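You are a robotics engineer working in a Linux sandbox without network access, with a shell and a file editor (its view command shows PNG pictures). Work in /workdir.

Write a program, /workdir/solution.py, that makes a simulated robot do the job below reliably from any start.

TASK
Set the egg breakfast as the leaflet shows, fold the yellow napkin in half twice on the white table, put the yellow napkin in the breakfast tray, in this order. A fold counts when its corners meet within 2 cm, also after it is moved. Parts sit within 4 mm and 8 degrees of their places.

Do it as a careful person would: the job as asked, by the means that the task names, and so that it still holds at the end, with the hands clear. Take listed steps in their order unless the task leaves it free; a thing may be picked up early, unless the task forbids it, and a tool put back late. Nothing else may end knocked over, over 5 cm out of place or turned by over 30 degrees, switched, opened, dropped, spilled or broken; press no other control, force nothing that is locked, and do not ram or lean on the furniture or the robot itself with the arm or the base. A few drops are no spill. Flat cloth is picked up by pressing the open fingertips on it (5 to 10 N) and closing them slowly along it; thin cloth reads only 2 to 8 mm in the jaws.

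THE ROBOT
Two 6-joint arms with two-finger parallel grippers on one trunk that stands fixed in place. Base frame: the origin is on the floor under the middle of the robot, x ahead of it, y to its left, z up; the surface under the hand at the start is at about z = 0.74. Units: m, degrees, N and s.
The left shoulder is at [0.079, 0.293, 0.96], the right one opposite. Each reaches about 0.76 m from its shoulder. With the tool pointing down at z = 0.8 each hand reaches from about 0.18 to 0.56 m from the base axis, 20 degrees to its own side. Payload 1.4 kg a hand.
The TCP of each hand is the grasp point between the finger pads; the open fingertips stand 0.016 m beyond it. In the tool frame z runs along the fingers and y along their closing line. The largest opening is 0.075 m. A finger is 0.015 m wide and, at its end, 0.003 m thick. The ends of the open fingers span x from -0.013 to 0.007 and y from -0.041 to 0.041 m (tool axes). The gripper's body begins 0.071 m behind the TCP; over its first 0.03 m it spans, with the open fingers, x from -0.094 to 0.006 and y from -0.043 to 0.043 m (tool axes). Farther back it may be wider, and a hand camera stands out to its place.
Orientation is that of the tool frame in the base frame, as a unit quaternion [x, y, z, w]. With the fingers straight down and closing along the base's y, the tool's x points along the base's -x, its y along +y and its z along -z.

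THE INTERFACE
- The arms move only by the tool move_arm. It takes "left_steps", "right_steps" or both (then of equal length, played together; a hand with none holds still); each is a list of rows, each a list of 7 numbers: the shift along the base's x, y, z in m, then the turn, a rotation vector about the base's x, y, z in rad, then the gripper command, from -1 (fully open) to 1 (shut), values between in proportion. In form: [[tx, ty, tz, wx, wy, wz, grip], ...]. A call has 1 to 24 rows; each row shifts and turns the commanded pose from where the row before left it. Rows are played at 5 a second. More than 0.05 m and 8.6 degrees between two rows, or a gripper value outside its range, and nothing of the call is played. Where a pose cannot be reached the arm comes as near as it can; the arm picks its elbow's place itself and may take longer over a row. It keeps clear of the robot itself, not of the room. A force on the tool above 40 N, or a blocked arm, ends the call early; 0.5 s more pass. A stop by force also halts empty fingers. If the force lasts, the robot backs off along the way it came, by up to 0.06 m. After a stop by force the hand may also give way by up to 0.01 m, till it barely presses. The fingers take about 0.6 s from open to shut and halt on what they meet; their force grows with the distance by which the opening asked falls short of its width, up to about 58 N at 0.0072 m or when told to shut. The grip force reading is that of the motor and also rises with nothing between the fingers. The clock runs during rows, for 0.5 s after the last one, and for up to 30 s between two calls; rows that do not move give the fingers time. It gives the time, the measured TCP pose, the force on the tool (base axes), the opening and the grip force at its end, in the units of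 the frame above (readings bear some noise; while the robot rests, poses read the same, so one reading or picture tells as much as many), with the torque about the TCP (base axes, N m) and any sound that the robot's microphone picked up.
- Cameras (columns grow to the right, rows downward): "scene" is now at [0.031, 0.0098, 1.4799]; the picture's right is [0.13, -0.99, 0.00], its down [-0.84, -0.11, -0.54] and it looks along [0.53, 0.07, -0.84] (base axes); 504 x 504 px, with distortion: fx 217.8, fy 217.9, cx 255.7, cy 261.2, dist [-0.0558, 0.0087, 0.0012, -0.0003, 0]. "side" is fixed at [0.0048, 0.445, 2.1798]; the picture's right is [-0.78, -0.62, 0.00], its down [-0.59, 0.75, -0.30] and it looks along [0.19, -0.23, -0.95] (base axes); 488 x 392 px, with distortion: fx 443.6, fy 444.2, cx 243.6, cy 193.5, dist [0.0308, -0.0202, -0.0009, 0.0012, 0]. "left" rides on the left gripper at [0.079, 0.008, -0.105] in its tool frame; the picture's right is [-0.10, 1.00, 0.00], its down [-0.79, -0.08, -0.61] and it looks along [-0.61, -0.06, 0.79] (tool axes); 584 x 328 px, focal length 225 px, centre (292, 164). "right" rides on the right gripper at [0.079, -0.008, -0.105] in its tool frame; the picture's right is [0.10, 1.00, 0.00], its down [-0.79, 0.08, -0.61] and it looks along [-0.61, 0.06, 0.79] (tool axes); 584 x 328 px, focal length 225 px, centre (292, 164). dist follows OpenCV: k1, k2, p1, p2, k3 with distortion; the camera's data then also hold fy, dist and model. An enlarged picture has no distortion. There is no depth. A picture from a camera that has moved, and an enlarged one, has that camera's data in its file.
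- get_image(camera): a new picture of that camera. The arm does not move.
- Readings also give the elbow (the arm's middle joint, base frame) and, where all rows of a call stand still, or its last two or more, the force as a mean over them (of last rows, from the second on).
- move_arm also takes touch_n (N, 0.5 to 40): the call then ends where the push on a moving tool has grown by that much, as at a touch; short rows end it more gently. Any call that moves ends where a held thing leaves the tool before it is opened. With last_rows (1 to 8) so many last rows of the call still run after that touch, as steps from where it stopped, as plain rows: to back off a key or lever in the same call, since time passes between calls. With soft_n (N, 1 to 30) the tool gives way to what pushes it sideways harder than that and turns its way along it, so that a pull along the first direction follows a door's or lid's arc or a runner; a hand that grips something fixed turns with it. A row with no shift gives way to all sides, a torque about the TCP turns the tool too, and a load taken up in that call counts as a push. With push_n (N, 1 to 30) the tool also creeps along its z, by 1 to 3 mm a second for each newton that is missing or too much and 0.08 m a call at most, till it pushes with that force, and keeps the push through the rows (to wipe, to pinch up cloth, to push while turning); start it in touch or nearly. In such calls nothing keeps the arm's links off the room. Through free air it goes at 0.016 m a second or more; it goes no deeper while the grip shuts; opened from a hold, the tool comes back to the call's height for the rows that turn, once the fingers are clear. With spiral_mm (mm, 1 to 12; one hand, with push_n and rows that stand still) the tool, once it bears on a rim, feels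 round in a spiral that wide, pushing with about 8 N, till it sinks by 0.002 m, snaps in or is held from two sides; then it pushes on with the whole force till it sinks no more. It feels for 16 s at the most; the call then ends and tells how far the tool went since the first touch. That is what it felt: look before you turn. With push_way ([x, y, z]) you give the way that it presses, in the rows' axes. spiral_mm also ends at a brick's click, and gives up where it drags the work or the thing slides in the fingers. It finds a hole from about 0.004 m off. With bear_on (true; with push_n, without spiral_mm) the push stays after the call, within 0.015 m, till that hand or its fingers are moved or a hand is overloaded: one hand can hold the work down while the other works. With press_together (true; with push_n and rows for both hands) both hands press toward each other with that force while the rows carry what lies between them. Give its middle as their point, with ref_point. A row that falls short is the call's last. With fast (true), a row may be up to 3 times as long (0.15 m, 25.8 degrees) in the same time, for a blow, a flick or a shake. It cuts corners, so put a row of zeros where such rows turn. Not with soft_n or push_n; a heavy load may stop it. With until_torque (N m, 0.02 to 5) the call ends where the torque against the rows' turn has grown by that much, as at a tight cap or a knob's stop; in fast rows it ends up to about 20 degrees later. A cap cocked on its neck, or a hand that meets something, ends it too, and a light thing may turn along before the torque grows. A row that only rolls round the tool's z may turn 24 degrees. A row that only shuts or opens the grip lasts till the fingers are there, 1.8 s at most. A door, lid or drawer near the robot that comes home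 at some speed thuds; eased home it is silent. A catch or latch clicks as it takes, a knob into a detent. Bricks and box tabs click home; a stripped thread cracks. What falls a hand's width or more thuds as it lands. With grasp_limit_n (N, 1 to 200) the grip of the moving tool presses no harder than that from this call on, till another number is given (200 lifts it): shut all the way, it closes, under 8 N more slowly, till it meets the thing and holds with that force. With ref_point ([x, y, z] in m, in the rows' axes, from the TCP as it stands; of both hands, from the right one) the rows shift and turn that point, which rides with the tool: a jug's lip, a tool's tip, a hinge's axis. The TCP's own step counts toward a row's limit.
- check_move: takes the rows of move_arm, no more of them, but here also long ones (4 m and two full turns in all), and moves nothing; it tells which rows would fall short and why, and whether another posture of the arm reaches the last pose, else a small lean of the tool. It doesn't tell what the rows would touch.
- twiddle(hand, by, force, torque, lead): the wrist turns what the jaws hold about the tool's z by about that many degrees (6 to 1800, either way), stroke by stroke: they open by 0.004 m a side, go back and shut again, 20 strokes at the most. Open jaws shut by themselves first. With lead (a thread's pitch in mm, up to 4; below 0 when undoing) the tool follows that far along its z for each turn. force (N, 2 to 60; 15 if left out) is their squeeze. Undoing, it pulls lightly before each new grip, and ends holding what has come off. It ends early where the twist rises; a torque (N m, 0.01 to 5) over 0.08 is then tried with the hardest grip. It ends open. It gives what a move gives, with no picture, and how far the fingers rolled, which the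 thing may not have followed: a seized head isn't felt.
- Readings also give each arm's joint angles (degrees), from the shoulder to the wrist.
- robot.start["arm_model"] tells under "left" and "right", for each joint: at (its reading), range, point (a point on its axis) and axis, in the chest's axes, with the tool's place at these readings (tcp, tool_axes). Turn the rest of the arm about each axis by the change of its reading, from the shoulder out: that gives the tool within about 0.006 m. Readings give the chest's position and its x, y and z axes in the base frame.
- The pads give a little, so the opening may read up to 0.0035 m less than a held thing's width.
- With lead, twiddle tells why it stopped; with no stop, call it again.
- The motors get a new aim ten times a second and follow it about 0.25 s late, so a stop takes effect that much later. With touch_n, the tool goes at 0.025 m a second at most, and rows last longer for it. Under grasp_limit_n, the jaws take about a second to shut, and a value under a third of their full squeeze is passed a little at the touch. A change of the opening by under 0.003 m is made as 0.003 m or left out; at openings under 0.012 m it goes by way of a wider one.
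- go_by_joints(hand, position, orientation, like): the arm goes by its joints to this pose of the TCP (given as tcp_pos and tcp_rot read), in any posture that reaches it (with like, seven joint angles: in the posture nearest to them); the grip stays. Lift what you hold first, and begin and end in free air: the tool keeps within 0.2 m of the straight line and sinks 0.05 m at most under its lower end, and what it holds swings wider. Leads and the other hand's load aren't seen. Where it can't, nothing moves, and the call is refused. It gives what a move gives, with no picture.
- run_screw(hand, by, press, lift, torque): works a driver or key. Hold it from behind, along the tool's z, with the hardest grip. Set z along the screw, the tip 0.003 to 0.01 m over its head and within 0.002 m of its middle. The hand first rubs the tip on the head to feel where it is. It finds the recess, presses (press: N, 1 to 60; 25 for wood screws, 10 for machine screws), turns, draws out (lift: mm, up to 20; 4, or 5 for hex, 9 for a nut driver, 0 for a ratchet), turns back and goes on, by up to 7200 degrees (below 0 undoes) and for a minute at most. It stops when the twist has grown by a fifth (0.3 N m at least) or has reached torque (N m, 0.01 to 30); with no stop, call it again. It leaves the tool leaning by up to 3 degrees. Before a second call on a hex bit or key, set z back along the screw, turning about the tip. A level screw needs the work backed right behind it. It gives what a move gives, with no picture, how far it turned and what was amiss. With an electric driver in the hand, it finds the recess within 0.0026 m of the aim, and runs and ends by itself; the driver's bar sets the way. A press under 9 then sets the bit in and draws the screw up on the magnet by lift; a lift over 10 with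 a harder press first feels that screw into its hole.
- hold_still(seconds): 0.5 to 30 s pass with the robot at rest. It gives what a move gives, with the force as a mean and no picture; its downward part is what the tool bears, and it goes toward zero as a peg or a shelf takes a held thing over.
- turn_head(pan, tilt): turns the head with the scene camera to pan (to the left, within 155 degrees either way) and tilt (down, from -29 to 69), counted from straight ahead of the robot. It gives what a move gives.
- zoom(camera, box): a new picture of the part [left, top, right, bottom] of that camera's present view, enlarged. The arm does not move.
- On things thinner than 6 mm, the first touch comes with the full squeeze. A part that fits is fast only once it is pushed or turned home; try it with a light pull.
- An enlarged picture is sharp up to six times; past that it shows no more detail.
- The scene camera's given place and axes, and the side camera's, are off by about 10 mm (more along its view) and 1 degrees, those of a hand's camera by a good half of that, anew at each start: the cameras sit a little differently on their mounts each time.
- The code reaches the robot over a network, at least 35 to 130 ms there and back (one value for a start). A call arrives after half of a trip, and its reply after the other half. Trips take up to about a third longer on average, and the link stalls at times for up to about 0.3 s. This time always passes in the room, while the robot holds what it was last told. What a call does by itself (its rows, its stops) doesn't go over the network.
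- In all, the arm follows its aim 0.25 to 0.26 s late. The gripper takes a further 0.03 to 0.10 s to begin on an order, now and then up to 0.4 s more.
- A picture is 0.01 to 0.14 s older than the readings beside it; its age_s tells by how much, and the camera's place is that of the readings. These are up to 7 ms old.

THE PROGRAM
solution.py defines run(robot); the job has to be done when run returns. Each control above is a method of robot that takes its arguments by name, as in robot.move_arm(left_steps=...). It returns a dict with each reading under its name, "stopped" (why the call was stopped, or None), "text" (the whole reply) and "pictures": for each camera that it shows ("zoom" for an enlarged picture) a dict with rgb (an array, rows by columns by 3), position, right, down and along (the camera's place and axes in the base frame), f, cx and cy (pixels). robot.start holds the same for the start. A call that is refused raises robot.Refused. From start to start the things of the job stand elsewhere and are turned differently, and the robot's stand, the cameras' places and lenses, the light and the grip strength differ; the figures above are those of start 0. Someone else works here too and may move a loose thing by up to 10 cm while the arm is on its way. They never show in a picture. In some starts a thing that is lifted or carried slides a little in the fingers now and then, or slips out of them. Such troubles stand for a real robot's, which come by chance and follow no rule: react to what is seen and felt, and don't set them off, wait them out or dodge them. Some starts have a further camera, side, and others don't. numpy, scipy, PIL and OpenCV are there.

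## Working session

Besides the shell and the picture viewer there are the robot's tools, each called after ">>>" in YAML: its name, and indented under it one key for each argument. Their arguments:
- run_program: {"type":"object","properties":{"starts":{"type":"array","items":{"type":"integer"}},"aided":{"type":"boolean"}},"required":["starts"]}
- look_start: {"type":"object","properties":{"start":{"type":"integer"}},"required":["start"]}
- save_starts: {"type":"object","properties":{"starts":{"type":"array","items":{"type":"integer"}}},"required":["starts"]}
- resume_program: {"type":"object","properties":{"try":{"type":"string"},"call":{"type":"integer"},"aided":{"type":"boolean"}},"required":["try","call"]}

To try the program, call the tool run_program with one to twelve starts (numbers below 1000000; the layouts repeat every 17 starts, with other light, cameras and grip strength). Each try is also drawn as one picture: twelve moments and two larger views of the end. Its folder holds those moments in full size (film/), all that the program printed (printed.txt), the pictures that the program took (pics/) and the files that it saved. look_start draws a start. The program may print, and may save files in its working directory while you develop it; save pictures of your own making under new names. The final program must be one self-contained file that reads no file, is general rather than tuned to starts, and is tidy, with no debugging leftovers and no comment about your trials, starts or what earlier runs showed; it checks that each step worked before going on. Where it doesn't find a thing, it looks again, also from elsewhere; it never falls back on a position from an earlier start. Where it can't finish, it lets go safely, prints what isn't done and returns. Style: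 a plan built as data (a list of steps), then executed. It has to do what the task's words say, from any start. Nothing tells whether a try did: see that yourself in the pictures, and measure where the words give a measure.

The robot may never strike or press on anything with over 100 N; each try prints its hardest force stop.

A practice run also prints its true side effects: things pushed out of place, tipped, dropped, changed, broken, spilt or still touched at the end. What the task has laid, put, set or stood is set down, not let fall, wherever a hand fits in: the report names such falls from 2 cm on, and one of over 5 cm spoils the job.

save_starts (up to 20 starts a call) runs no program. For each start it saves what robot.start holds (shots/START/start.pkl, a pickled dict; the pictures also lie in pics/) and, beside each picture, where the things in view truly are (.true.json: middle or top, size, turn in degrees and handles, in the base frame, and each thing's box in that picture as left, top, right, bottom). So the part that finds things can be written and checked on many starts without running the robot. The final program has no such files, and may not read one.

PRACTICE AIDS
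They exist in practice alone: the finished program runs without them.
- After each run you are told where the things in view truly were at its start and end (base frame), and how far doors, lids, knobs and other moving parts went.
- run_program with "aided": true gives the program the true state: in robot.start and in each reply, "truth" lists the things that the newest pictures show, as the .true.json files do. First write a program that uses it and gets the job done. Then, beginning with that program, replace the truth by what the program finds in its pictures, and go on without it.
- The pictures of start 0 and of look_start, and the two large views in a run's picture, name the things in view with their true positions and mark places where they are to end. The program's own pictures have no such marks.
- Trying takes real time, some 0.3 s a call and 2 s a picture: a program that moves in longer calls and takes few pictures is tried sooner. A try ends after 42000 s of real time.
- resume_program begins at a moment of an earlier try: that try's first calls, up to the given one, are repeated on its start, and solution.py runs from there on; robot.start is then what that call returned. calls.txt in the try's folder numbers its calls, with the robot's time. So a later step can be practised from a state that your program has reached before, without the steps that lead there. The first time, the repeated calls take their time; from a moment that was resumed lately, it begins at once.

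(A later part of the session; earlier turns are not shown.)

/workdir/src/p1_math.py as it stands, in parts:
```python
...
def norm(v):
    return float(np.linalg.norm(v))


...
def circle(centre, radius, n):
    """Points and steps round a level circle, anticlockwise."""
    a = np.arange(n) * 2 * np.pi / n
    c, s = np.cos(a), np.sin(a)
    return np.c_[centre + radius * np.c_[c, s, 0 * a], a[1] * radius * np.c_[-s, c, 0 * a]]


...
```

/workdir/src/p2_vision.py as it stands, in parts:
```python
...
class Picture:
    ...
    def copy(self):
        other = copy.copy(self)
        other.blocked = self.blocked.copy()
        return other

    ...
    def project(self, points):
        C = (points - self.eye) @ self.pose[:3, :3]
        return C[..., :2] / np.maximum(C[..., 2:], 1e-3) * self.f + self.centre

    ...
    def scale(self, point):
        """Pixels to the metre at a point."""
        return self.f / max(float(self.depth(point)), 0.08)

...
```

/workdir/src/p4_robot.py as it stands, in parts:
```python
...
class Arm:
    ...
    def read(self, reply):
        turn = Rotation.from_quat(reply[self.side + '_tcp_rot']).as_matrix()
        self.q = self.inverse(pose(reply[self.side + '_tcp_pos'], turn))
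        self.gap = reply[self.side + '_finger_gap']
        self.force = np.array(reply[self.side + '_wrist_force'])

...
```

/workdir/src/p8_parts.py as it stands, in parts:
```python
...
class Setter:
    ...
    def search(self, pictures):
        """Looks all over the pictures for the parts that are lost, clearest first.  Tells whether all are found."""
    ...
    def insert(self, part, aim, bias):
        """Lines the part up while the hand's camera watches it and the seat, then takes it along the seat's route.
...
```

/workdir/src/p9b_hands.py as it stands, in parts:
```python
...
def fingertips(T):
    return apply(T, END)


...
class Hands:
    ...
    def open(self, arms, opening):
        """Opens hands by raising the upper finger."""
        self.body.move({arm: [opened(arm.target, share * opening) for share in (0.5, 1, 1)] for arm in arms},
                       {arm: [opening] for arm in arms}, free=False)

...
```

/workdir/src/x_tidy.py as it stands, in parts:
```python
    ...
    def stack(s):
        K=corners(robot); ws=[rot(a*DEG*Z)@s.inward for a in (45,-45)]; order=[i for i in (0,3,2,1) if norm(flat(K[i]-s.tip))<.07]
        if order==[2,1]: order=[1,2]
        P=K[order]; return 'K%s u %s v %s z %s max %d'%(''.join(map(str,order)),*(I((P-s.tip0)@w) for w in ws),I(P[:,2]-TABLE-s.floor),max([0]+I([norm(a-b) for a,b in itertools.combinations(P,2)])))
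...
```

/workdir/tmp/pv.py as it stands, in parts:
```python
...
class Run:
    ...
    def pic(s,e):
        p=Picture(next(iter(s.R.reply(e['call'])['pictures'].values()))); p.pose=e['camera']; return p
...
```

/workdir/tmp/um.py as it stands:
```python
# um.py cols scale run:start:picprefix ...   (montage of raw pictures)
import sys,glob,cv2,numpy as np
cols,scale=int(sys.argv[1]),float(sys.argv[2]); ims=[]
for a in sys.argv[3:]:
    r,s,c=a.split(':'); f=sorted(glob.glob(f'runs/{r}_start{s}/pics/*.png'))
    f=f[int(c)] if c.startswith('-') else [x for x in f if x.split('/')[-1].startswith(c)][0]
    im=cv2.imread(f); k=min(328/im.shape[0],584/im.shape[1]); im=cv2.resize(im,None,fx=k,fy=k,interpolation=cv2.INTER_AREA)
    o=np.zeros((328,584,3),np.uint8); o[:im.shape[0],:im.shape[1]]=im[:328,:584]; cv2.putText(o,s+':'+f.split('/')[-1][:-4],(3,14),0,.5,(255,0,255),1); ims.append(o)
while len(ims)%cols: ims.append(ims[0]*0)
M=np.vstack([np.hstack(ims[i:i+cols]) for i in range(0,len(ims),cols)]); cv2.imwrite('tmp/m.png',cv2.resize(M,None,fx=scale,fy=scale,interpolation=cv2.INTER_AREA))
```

```bash
cd /workdir && cat tmp/k22.py; python3 tmp/k22.py 039 040 041 2>&1 | tail -50; cat tmp/pv.py; cat src/x_spy.py | head -60
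```

```text
import sys,re,json,glob,numpy as np
np.set_printoptions(precision=2,suppress=True,linewidth=200)
rows=[]
for run in ('038','039','040','041'):
  for d in sorted(glob.glob(f'runs/{run}_start*')):
    T=open(d+'/log.txt').read(); L=T.split('\n'); S={}
    for l in L:
        m=re.search(r'^\[(\d+).*\] +(fold \d|release \d|FOLD \d|lay out \d) (\[\[.*?\]\])',l)
        if m: S[m.group(2)]=(np.array(json.loads(m.group(3))),{a:np.array(json.loads(r.group(1))) for a in 'LR' for r in [re.search(a+r'(\[.*?\])g',l)] if r})
    if 'FOLD 1' not in S: continue
    last=[k for k in S if re.match(r'fold \d',k)][-1]; rel=[k for k in S if k.startswith('release')][-1]
    K,H=S[last]; Kr=S[rel][0]; left=(K[1]-K[0])*[1,1,0]; w=np.linalg.norm(left); left=left/w; B=np.c_[np.cross(left,[0,0,1]),-left,[0,0,1]]
    st=json.loads(re.findall(r'straddle \d+ (\[.*?\])',T)[-1]); ins=json.loads(re.findall(r'insets (\[.*?\])',T)[-1]); sk=int(re.findall(r'skew (-?\d+)',T)[-1])
    err=json.loads(re.findall(r'sight right.*err (\[.*?\])',T[:T.index('FOLD 1')])[1 if T[:T.index('FOLD 1')].count('sight right')==2 else -1])
    h=(H['R']-K[0])@B; pre=(K[3]-H['R'])@B; post=(Kr[3]-H['R'])@B; m0=(Kr[0]-K[0])@B
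    rows.append([int(d[-3:]),*st,ins[1],sk,err[0],-err[1],K[0][2],*h[:2],*pre,*post,*m0[:2],*((Kr[3]-Kr[0])@B)[:2]])
names='start sx sy sz inset skew errA errO K0z hA hO preA preO preZ postA postO postZ m0A m0O eA eO'.split()
R=np.array(rows,float); np.save('tmp/k22.npy',R)
print(' '.join(f'{n:>5}' for n in names))
for r in R[np.argsort(R[:,14])]: print(' '.join(f'{x:5.0f}' for x in r))
print('sd   ',' '.join(f'{x:5.1f}' for x in R.std(0)[1:]))
C=np.corrcoef(R.T)
for t in ('postA','postO','eA','eO'): print(t,{n:round(C[names.index(t),i],2) for i,n in enumerate(names) if abs(C[names.index(t),i])>.3 and n!=t})
  308    33    -2   -23    25    -3     5    -7     0    35   -29   -23    15     4   -38     9   -15    -0     1    -3   -21
  310    34   -12   -11    25    -7     3     0     0    33   -25   -15    28     6   -37    18   -11    -9    -4     5    -4
  341    39   -19   -16    49    -5    12    -9    12    40   -53   -11    36    -2   -37    34   -14   -20    -4    23   -14
  290    40   -12   -16    31    -4     4    -1     0    29   -32   -20    35    -3   -36    21   -23    -1    -6    -7    -5
  303    34   -12   -10    34    -2     1     1     0    25   -33     5    29    16   -36    17    -2    -2    -3   -10   -13
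  312    41   -15   -19    32    -2     0    -3     0    31   -41   -22    33    -2   -34    22    -9     1    -0    -4   -19
  287    38   -13   -15    28   -10     0    -2     0    25   -29   -24    30     5   -34    21   -17    -2    -2    -7    -6
  307    35   -20   -16    25    -6     3    -8     4    34   -31   -15    34     3   -34    25   -16    -4    -1     4    -5
  321    41   -15   -16    30   -10    -1    -6     0    32   -35   -19    35     3   -33    26   -11    -5    -2     4    -7
  288    35   -10   -20    32    -2     1     1     0    24   -32   -22    31     9   -32    26   -12     0     0    -8    -6
  331    36   -18   -17    25    -3    -1    -4     0    29   -26   -19    31     4   -31    25   -13    -2     2     0    -3
  319    40     8    -9    34   -10    -2     2     0    31   -37   -17    37     1   -31    23   -13    -2    -4     2   -10
  297    33   -12   -17    43    -5     4     0     0    27   -43   -22    32     0   -31    28   -21    -1    -1    -3   -14
  329    34   -13   -26    31    -3     0    -2     0    29   -34   -23    30     8   -30    26   -16     0     0    -1    -8
  338    39   -16   -12    28    -9     3    -4    13    34   -31    -9    38     5   -30    30   -12   -10    -4    14     3
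  339    46    -6   -23    40    -1    -6    -3     0    26   -47   -14    50     6   -30    34   -14    -0    -2    -4   -11
  336    36   -15   -13    28    -5    -3    -1     0    28   -31   -20    31    -4   -29    29   -19    -1    -1    -1    -1
  322    42   -19   -22    31    -2    -4    -5     0    34   -38   -25    30    -2   -29    27   -17    -0    -1     5    -9
  340    31   -19   -12    28    -4     0    -5     0    29   -36    -9    31     5   -29    19   -17    -1    -1     1   -16
  304    40   -17   -18    29   -10     0    -6     0    31   -34   -22    34     5   -29    30   -14    -0     3     2    -7
  314    39   -14   -22    25    -3     2    -1     0    29   -28   -16    31    13   -28    32   -12    -1     1     2     3
  291    33   -12   -10    25    -3     4     3     0    26   -27    -9    27    -6   -28    13   -19    -2    -5     1    -9
  337    33   -19    -9    32    -4     2    -4     0    32   -38    -2    31     8   -28    18    -2     0     0     5   -20
  289    25   -17   -11    29    -3     2     0     0    27   -28   -11    32     2   -27    19   -15    -6    -8     6    -1
  328    32   -17   -23    31    -1     0    -6     0    30   -35   -18    35     4   -25    33   -14     0     2     5    -4
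  295    37   -10   -14    34    -2     2     1     0    26   -29   -19    33     7   -25    30   -17     0    -1     1     2
  335    37   -15   -13    30    -3     1    -2     0    31   -34   -14    37     1   -24    27   -17    -1    -3     8    -4
  318    39   -13   -18    36    -1     1    -2     0    32   -38   -11    36    10   -21    34   -12     0     1    11    -4
  306    31   -17   -12    25    -4     2    -4     0    27   -33    -6    27     7   -20    25   -13    -1     0     8    -8
  317    44    -8   -17    33    -6     1    -2     0    31   -37    -6    42    10   -20    35    -7     1    -0    10    -2
  334    22   -17    -8    27    -8     7    -1     9    35   -28    -3    20    15   -20    23    -5    -2    -1    17    -4
  320    29   -21    -9    30    -2     1    -2     0    31   -35     4    30    10   -19    27   -13    -1    -0    13    -8
  301    22   -15    -9    30    -2     1     2     0    24   -27    -8    28     9   -19    25   -17    -1    -1     6    -1
  315    37   -19   -17    31    -2    -2    -5     0    28   -37    -6    42     4   -18    34    -9    -2    -3    12     0
  333    41   -13   -16    35    -3    -3    -8     0    27   -45   -12    41    -8   -18    37   -18     0     0    10    -8
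  313    38   -14   -15    34    -1     2    -1     0    31   -36    -6    37     5   -18    31   -17    -1    -2    15    -3
  332    31   -18   -10    32    -5     5    -5     0    35   -35    -2    29    10   -18    27    -2     1     3    16   -12
  305    36   -18   -15    31    -2    -2    -5     0    28   -37    -9    36     7   -17    32    -9     3     2     8    -7
  311    27   -20    -9    28    -4     1    -6     0    31   -32   -11    34    -1   -17    28   -17    -1    -1    15    -2
  343    39   -21   -16    30    -2    -2    -8     0    28   -37   -11    40     4   -17    37   -15    -0     1    11    -0
  342    27   -18   -10    26    -1     6    -6     0    34   -27    -7    25     6   -16    24   -11     0    -1    18    -2
  316    37   -17   -12    29    -5    -4    -8     0    28   -41    -2    39     8   -15    32   -15    -0    -1    13    -8
  309    26   -23   -10    26    -3     1    -8     0    32   -34    -8    35    -4   -14    32   -18    -3    -0    21    -2
  326    25   -26   -11    28    -2    -5    -7     0    24   -36    -3    39     3   -12    32   -16     1     0    11    -3
  302    27   -15     1    35   -12    -1     1     0    23   -32    -4    30    -9    -8    23   -20    -1    -1    16    -9
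sd      5.6   6.4   5.1   4.8   2.8   3.2   3.3   2.8   3.6   5.6   7.7   5.9   5.8   8.6   6.3   4.8   4.7   2.3   8.6   5.8
postA {'sx': np.float64(-0.38), 'sy': np.float64(-0.5), 'sz': np.float64(0.44), 'errA': np.float64(-0.3), 'preA': np.float64(0.55), 'postO': np.float64(0.5), 'm0A': np.float64(0.5), 'm0O': np.float64(0.36), 'eA': np.float64(0.67), 'eO': np.float64(0.37)}
postO {'start': np.float64(0.36), 'sx': np.float64(0.31), 'sy': np.float64(-0.31), 'inset': np.float64(0.38), 'errA': np.float64(-0.34), 'errO': np.float64(-0.35), 'hO': np.float64(-0.5), 'preO': np.float64(0.73), 'postA': np.float64(0.5), 'm0O': np.float64(0.35), 'eA': np.float64(0.45), 'eO': np.float64(0.47)}
eA {'start': np.float64(0.46), 'sx': np.float64(-0.33), 'sy': np.float64(-0.51), 'sz': np.float64(0.34), 'errO': np.float64(-0.46), 'K0z': np.float64(0.37), 'hA': np.float64(0.48), 'preA': np.float64(0.48), 'postA': np.float64(0.67), 'postO': np.float64(0.45), 'eO': np.float64(0.31)}
eO {'sy': np.float64(-0.32), 'inset': np.float64(-0.32), 'hO': np.float64(0.46), 'postA': np.float64(0.37), 'postO': np.float64(0.47), 'eA': np.float64(0.31)}
# view in-hand pictures of a parts run: pv.py RUNDIR cols scale call...
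import sys; sys.path.insert(0,'/workdir/src')
from off import *
SH={'egg cup':CUP,'salt shaker':SALT,'pepper shaker':PEPPER,'brown boiled egg':BROWN_EGG,'white boiled egg':WHITE_EGG,'wooden egg spoon':SPOON}
class Run:
    def __init__(s,d):
        s.R=Replay(d); s.data=pickle.load(open(d+'/data.pkl','rb')); s.by={e['call']:e for e in s.data}
    def pic(s,e):
        p=Picture(next(iter(s.R.reply(e['call'])['pictures'].values()))); p.pose=e['camera']; return p
if __name__=='__main__':
    r=Run(sys.argv[1]); ims=[]
    for c in map(int,sys.argv[4:]):
        e=r.by[min(r.by,key=lambda k:abs(k-c))]; p=r.pic(e); im=p.rgb.copy()
        if e.get('result') is not None: im=dots(p,SH[e['part']],e['result'],1,(255,0,0),im)
        cv2.putText(im,f"{e['call']} {e['label'][:12]}",(3,14),0,.5,(0,255,0),1); ims.append(im)
    grid(ims,int(sys.argv[2]),scale=float(sys.argv[3]))
import sys, itertools
VIEWS=[(0,10,0,.42),(35,10,-15,.38),(-30,25,10,.34)]
def corners(robot): return np.array(robot.truth['yellow napkin'][0]['own_corners'])
def I(v): return np.round(np.asarray(v)*1000).astype(int).tolist()
def offs(K):
    if max(norm(K[0]-K[i]) for i in (1,2,3))<.15: return f'{I(K[1:]-K[0])} max {max(I([norm(a-b) for a,b in itertools.combinations(K,2)]))}'
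    return ' '.join(f'{i}-{j}:{I(K[i]-K[j])}' for i,j in ((3,0),(2,1)) if norm(K[i]-K[j])<.12)
def virtual(c):
    for (x,r),sh in zip(TRAY.RINGS,(CUP,SALT,PEPPER,CUP)):
        T=c.belief.tray@pose([x,TRAY.RING_Y,TRAY.FLOOR]); c.things.append(Thing(sh,T))
        if sh is CUP: c.things.append(Thing(BROWN_EGG,shifted(T,.019*Z)))
def watch(robot,c,F,hands=True):
    L,R=arms=c.body.arms; H=F.hands; robot.cloth=[]; look=c.belief.look; count={}
    if getattr(robot.__dict__.get('data'),'append',None) is None: robot.data=[]
    def keep(*k):
        p=look(*k)
        robot.data.append(dict(call=len(robot.log)-1,camera=p.pose,arms=[a.pose for a in arms],gaps=[a.gap for a in arms],K=corners(robot),x=c.belief.x.copy(),left=c.left)); return p
    c.belief.look=keep
    def state(): return ' '.join(f'{a.side[0].upper()}{I(fingertips(a.pose)-TABLE*Z)}g{mm(a.gap)}' for a in arms if abs(a.pose[1,3])<.62 and a.pose[0,3]>.24)
    def shots(label,eyes=()):
        y=c.belief.tray[1,3]; c.belief.look(None,box(.2,.7,y+.08,y+.6) if 'tray' not in label or label[-1] in '01' else box(.25,.7,y-.2,y+.25)); K=corners(robot)
        robot.say('   ',label,I(K-TABLE*Z),offs(K),state())
        for a in eyes: c.belief.look(a)
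    def caller(depth=2):
        f=sys._getframe(depth)
        while f.f_code.co_name in ('draw','h','drag','haul','<lambda>'): f=f.f_back
        n=f.f_code.co_name.replace('_',' '); count[n]=count.get(n,-1)+1; return f'{n} {count[n]}'
    def after(obj,name,fn):
        f=getattr(obj,name)
        def h(*a,**k):
            who=caller()  if name in ('glide','stroke') else None
            try: r=f(*a,**k)
            except Trouble as e: robot.say('TROUBLE',name,e); raise
            fn(who,r,*a,**k); return r
        setattr(obj,name,h)
    post=H.posture; whys=[]
    def posture(arm,point,wish,*a,**k):
        T=post(arm,point,wish,*a,**k); J=H.crowding(arm,T,**{n:v for n,v in k.items() if n in ('opening','others','room')})
        whys.append(f"{arm.side[0]}{(rotvec(wish.T@T[:3,:3])/DEG).round().astype(int).tolist()}".replace(' ','')+(f'J{J:.0f}' if J>1.5 else '')); return T
    H.posture=posture
    def flush():
        odd=[w for w in whys if 'J' in w]; del whys[:]; return ' '.join(odd)
    def glided(who,r,keys,*a,**k):
        odd=flush()
        if odd: robot.say('      keys',odd)
        shots(who,list(keys[0]) if hands and k.get('rest') else ())
    after(H,'glide',glided)
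    def stroked(who,r,arm,keys,*a): robot.say('stroke',I(fingertips(keys[0])[:2]),I((fingertips(keys[-1])-fingertips(keys[0]))[:2]),'did',I(r[:2]),flush()); shots(who)
    after(H,'stroke',stroked)
    feel=c.belief.feel
    def felt(arm,spot,n,o,q=None):
        at=lambda:fingertips(arm.true(arm.q if q is None else q,arm.errors)); p=at(); feel(arm,spot,n,o,q); robot.say('felt' if q is None else 'rehearsed',n,mm(at()-p))
    c.belief.feel=felt
    def near(P): K=corners(robot); return I((P-K[np.linalg.norm(K-P,axis=1).argmin()])[:2])
    after(F,'survey',lambda who,r,*a:robot.say('survey',I(np.linalg.norm(sides(r[1]),axis=1)),round(heading(sides(r[1])[1])/DEG),[near(P) for P in r[1]],'   seen',I(corners(robot)-TABLE*Z),offs(corners(robot))))
    after(F,'corner',lambda who,r,arm,n,*a:robot.say('sight '+arm.side if arm else 'corner','HIDDEN' if r is n else '','moved',I((r-n)[:2]),'err',near(r)))
    after(F,'jutting',lambda who,r,n,*a:robot.say('jutting',I(r[0]),'over',I(r[1]-c.left),'moved',I((r-n)[:2]),'true',I(corners(robot)-[0,c.left,TABLE])))
    after(F,'grip',lambda who,r,P,*a:(robot.say('grip',r,'hold',I(P-fingertips(L.pose)),flush()),shots('gripped',[L])))
    after(F,'straddle',lambda who,r,*a:(robot.say('straddle',I(r),I((corners(robot)[3]-fingertips(R.pose))@R.pose[:3,:3]),flush()),shots('both',[R])))
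    after(F,'find_edges',lambda who,r:robot.say('edges',I(c.near-robot.truth['white table'][0]['top'][0]+.35),I(c.left-robot.truth['white table'][0]['top'][1]-.708),flush()))
```

```bash
cd /workdir && for s in 345 347 354 355; do echo == $s; ls runs/042_start$s/pics/*.png | tail -52 | xargs -n1 basename | sed 's/.png//; s/_zoom/z/; s/_left/L/; s/_right/R/; s/_scene/s/' | tr '\n' ' '; echo; done; cat > tmp/sim.py <<'E'
import numpy as np
r=np.random.default_rng(0); N=200000
def p(eR,eL,f,t,mean=(0,0)):
    g=lambda s:r.normal(0,1,(N,2))*s
    F=g(f)+mean; K=np.stack([g(t),g(eR)+g(t)+mean,F+g(t),F+g(eL)+g(t)],1); D=np.linalg.norm(K[:,:,None]-K[:,None],axis=3)
    D=np.hypot(D,3); return round((D.max((1,2))<=20).mean(),3), round((np.max([D[:,0,1],D[:,2,3],D[:,0,3],D[:,1,2]],0)<=20).mean(),3)
print('now',p((7,5),(4,3),(4,5),2.5,(5,2)),'centred',p((7,5),(4,3),(4,5),2.5),'R trunc',p((4,4),(4,3),(4,5),2.5),'all',p((4,4),(3,3),(3,3),2.5))
E
python3 tmp/sim.py
```

```text
== 345
194z 196z 198z 201R 202z 204R 205z 210R 211z 215z 216z 217z 224z 234z 244z 254L 261z 264z 273R 275z 277z 279L 280R 282L 283R 292z 294L 298L 300L 305L 307L 313L 315z 323z 331L 336z 339L 341L 348z 351L 355L 357L 365L 367z 377z 384L 401R 405R 408R 414R 416z 417z 
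== 347
197R 198z 202R 203z 208z 209z 210z 217z 227z 235L 242z 245z 254R 256z 259z 261L 262R 264L 265R 274z 276L 280L 282L 290L 292L 297L 300L 305L 307L 314L 316L 321L 324L 331L 333z 341z 350L 359L 364z 367L 369L 376z 379L 383L 385z 395z 405L 414L 431R 435R 438z 439z 
== 354
195z 199R 200z 202z 206z 208z 210z 215R 216z 218R 219z 223R 224z 229z 230z 231z 239z 249z 259z 268L 273z 276z 284R 286z 289z 291L 292R 294L 295R 304z 306L 310L 312L 316L 319z 326z 336L 341z 344L 347L 352z 354L 358L 360L 368L 370z 382z 391L 408L 412L 415z 416z 
== 355
209R 210z 212R 213z 215R 216z 220R 221z 226z 227z 228z 235z 243z 251L 257z 260z 269R 271z 273z 275L 276R 279L 280R 288z 290L 295L 297L 303L 307L 311L 313L 318L 320z 328z 338L 344z 347L 349L 356z 358L 362L 364L 371L 374L 379L 381z 392z 399L 416R 421R 423z 424z 
now (np.float64(0.832), np.float64(0.877)) centred (np.float64(0.867), np.float64(0.917)) R trunc (np.float64(0.941), np.float64(0.969)) all (np.float64(0.98), np.float64(0.992))
```

```bash
cd /workdir && python3 tmp/um.py 4 .8 042:354:310 042:354:316 042:354:319 042:354:347 042:354:354 042:354:358 042:354:368 042:354:370 042:345:298 042:345:313 042:345:315 042:345:341 042:345:351 042:345:357 042:345:365 042:345:367 042:355:318 042:355:320 042:355:349 042:355:362 042:355:379 042:355:381 042:347:331 042:347:383
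```

```text
(no output)
```

View /workdir/tmp/m.png

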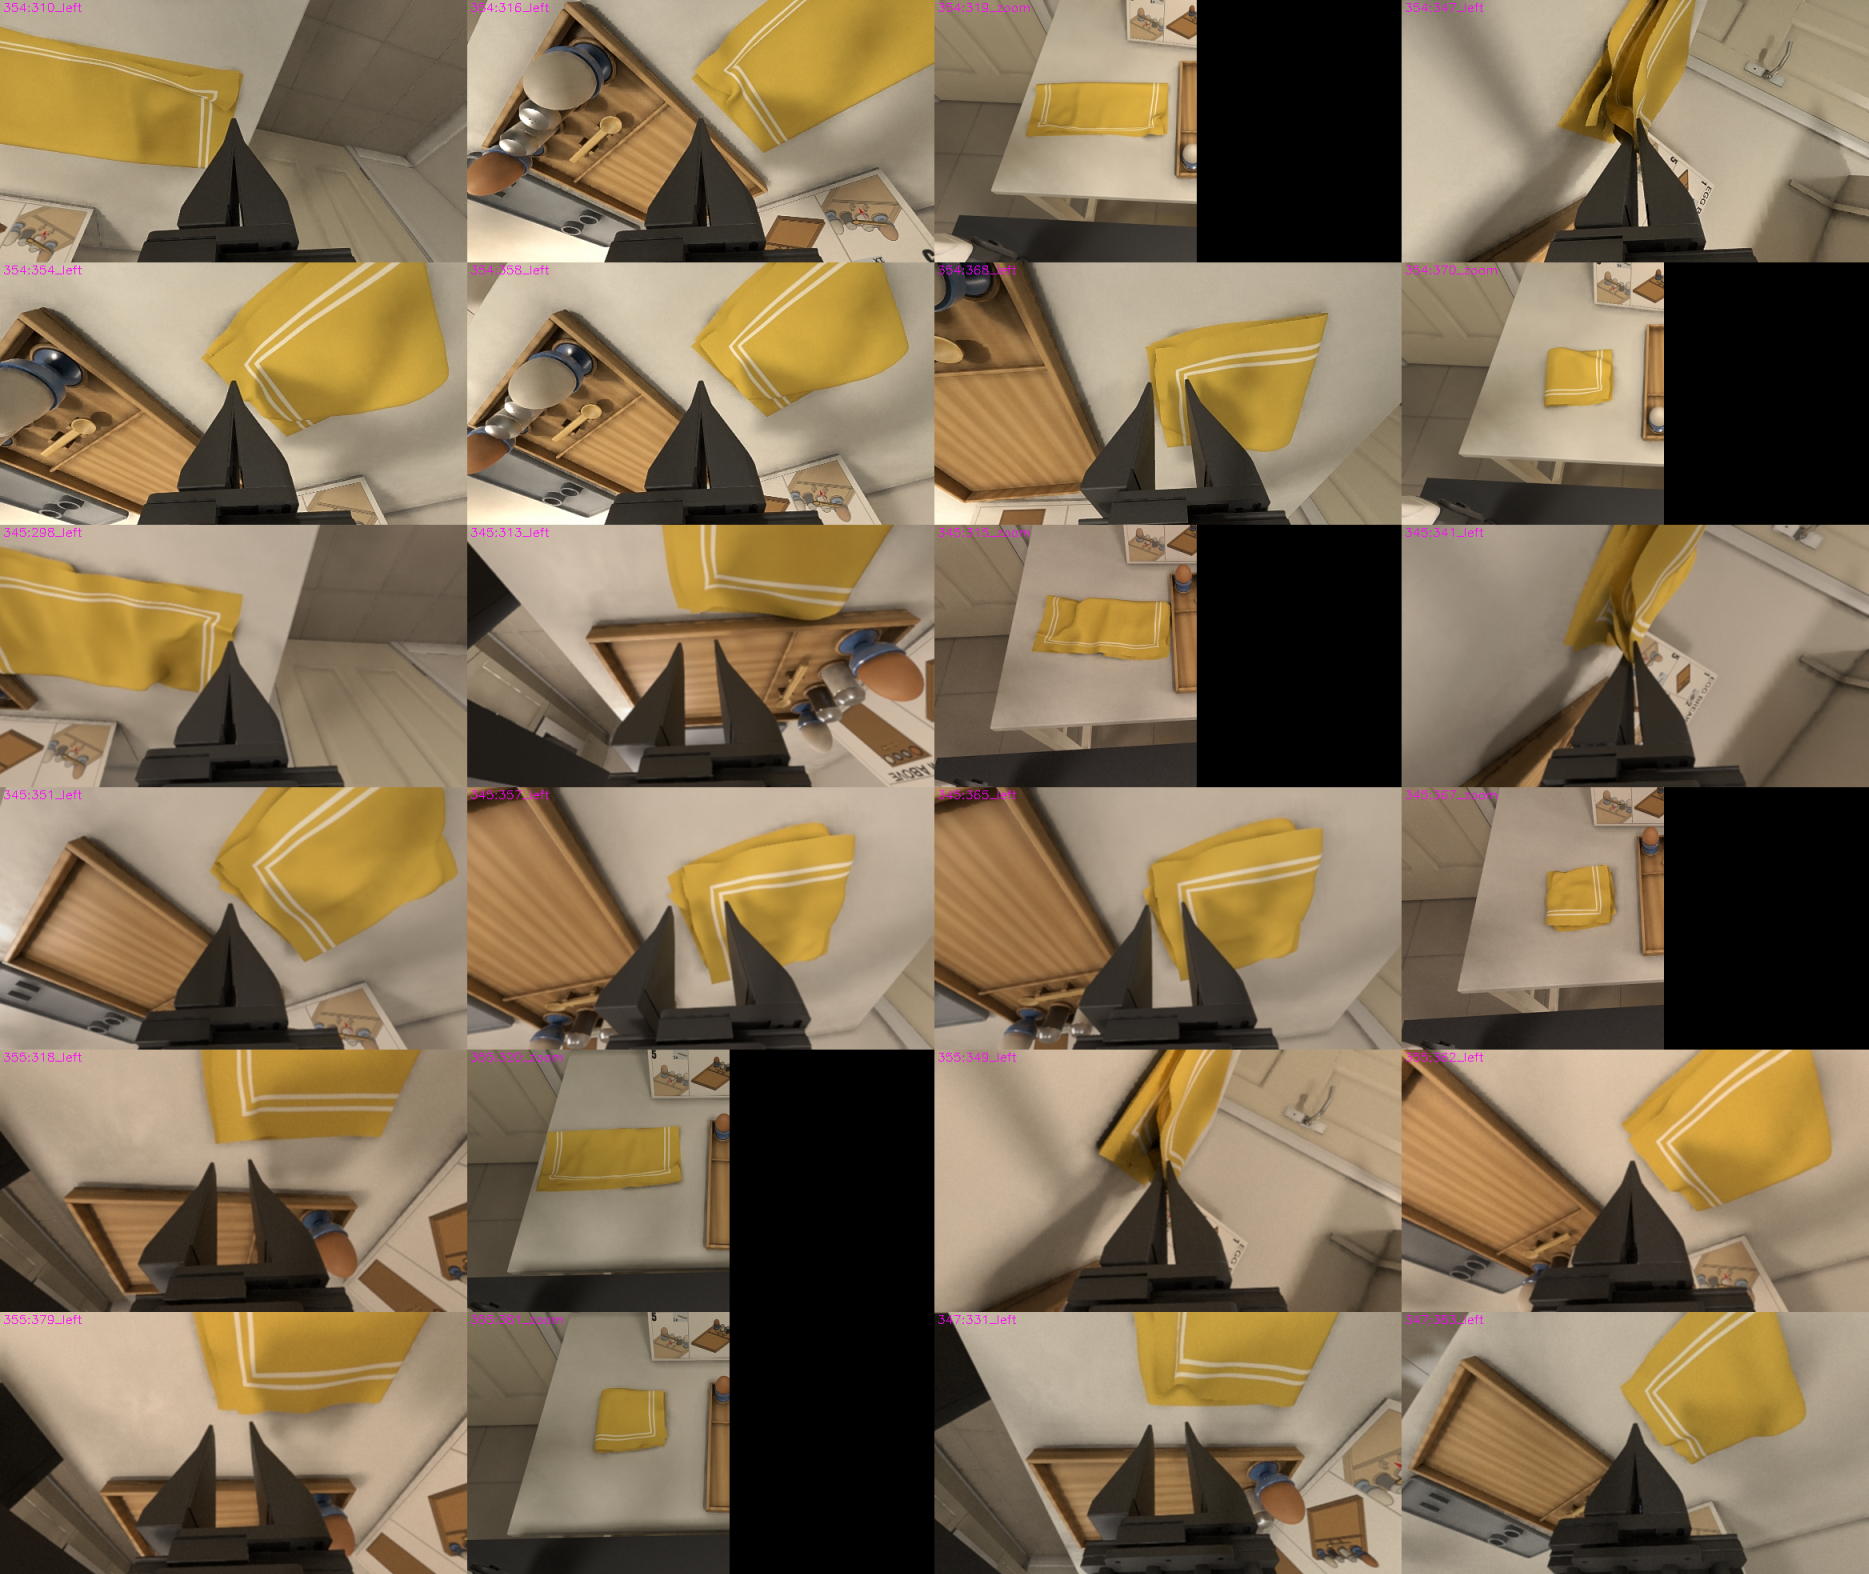

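```bash
cd /workdir; ls -d runs/*_start{308,310,303,312,302,326,309,316}; grep -E "^\[" runs/039_start308/log.txt | sed -n '/straddle/,/FOLD 1/p' | cut -c1-40 | head -40; cat tmp/cz.py
```

```text
runs/038_start302
runs/038_start303
runs/039_start308
runs/039_start309
runs/039_start310
runs/039_start312
runs/040_start316
runs/040_start326
[89 t=163 r=925] straddle 37 [33, -2, -2
[90 t=163 r=929]     both [[632, 30, 0],
[93 t=169 r=1020]     hang 0 [[333, 24, 
[96 t=169 r=1027] insets [14, 25] tail 3
[98 t=175 r=1123]     lay out 0 [[390, -
[99 t=175 r=1127] hem err [3, -6] [1, -3
[101 t=177 r=1168]     lay out 1 [[391, 
[102 t=177 r=1171] hem err [4, -5] [2, -
[104 t=181 r=1238]     lay out 2 [[391, 
[107 t=181 r=1246] sight left  moved [-3
[108 t=181 r=1249] sight right  moved [2
[110 t=183 r=1290]     fold 0 [[391, 0, 
[113 t=183 r=1299] sight left  moved [0,
[114 t=183 r=1302] sight right  moved [1
[116 t=186 r=1346]     fold 1 [[393, -1,
[121 t=190 r=1443]     release 0 [[393, 
[124 t=195 r=1498]     release 1 [[393, 
[127 t=203 r=1524] survey [360, 169] 2 [
[127 t=203 r=1524] TIDY left span 28 K12
[133 t=214 r=1608]   short [18, 8] K12 u
[135 t=219 r=1622]   short [20, 4] K12 u
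[138 t=223 r=1678]   pressed 0 gap 46.4 
[140 t=226 r=1739]   squeezed gap 24.6 K
[142 t=228 r=1760]   short [18, 3] K12 u
[144 t=230 r=1765]   short [17, 3] K12 u
[147 t=234 r=1806]   pressed 0 gap 45.6 
[149 t=237 r=1851]   squeezed gap 24.6 K
[151 t=239 r=1876]   short [30, 0] K12 u
[153 t=240 r=1881]   short [17, 3] K12 u
[156 t=245 r=1928]   pressed 0 gap 47.6 
[158 t=248 r=1985]   squeezed gap 25.7 K
[160 t=250 r=2009]   short [19, 1] K12 u
[162 t=251 r=2015]   short [31, 1] K12 u
[165 t=256 r=2053]   pressed 0 gap 47.6 
[167 t=258 r=2081]   squeezed gap 25.4 K
[168 t=260 r=2092] TIDIED K12 u [20, 25]
[168 t=260 r=2092] SQUARE free 18 K12 u 
[173 t=267 r=2113] felt [0. 0. 1.] [ 0.1
[175 t=269 r=2127]   sq in finger [13, 3
[176 t=271 r=2138] stroke [395, 353] [27
# crops of the head zoom around the packet: cz.py label size run:start ...
import sys,re; sys.path.insert(0,'tmp'); sys.path.insert(0,'src')
from pv import *
ims=[]; labels=sys.argv[1].split(','); size=float(sys.argv[2])
for a in sys.argv[4:]:
    run,s=a.split(':'); d=f'runs/{run}_start{s}'; r=Run(d); L=open(d+'/log.txt').read().split('\n')
    for lab in labels:
        k=[int(l[1:].split()[0]) for l in L if re.search(r'\] +'+lab+r' \[\[',l)][0]; e=r.by[k]; p=r.pic(e); K=e['K']; c=K[0]+[.07,.085,0] if lab!='FOLD 1' else K[0]+[.07,.17,0]
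        n=330; w=n*(1.7 if lab=='FOLD 1' else 1); u,v=np.meshgrid(np.arange(int(w)),np.arange(n)); P=np.c_[(c[0]+(n/2-v)*size/n).ravel(),(c[1]+(w/2-u)*size/n).ravel(),np.full(u.size,TABLE+.004)]
        q=p.project(P).reshape(n,-1,2).astype(np.float32); im=cv2.remap(p.rgb,q[...,0],q[...,1],cv2.INTER_CUBIC); im=np.clip((im.astype(float)-40)*200/np.percentile(im,90),0,255).astype(np.uint8).copy()
        for i,Q in enumerate(K):
            Q=p.onto(p.project(Q),TABLE+.004); x,y=int(w/2-(Q[1]-c[1])*n/size),int(n/2-(Q[0]-c[0])*n/size); cv2.circle(im,(x,y),2,[(255,0,0),(0,160,0),(0,0,255),(0,0,0)][i],-1)
        cv2.putText(im,s,(2,12),0,.45,(255,0,0),1); ims.append(im)
cols=int(sys.argv[3]); rows=[np.hstack(ims[i:i+cols]) for i in range(0,len(ims),cols)]; W=max(r.shape[1] for r in rows)
cv2.imwrite('tmp/m.png',np.vstack([np.pad(r,((0,0),(0,W-r.shape[1]),(0,0))) for r in rows])[...,::-1])
```

```bash
cd /workdir && cat > tmp/rz.py <<'E'
# crops of head pictures around the right fingertips: rz.py labels size run:start ...
import sys,re; sys.path.insert(0,'tmp'); sys.path.insert(0,'src')
from pv import *
rows=[]; labels=sys.argv[1].split(','); size=float(sys.argv[2]); n=230
for a in sys.argv[3:]:
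    run,s=a.split(':'); d=f'runs/{run}_start{s}'; r=Run(d); L=open(d+'/log.txt').read().split('\n'); ims=[]
    for lab in labels:
        hand=lab.endswith('R'); lab=lab.rstrip('R')
        k=[int(l[1:].split()[0]) for l in L if re.search(r'\] +'+lab+r' \[\[',l)][0]
        if hand: k=k+(1 if lab=='both' else 2)
        e=r.by[k]; p=r.pic(e); K=e['K']; tip=fingertips(e['arms'][1]) if 'release' not in lab else K[3]
        c=p.project(tip); h=size/2*p.scale(tip) if not hand else 110; u,v=np.meshgrid(*[np.linspace(-h,h,n)]*2)
        im=cv2.remap(p.rgb,(c[0]+u).astype(np.float32),(c[1]+v-(60 if hand else 0)).astype(np.float32),cv2.INTER_CUBIC); im=np.clip((im.astype(float)-10)*220/np.percentile(im,92),0,255).astype(np.uint8).copy()
        for i in (0,3):
            q=(p.project(K[i])-c+[0,60 if hand else 0])/h*n/2+n/2; cv2.circle(im,tuple(map(int,q)),2,[(255,0,0),0,0,(0,0,255)][i],-1)
        cv2.putText(im,s+' '+lab,(2,12),0,.45,(255,0,255),1); ims.append(im)
    rows.append(np.hstack(ims))
cv2.imwrite('tmp/m.png',np.vstack(rows)[...,::-1])
E
python3 tmp/rz.py "both,bothR,lay out 1,lay out 2,fold 0,fold 1,fold 1R,release 0" .16 039:308 039:310 038:303 039:312 038:302 040:326 039:309 040:316
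```

```text
(no output)
```

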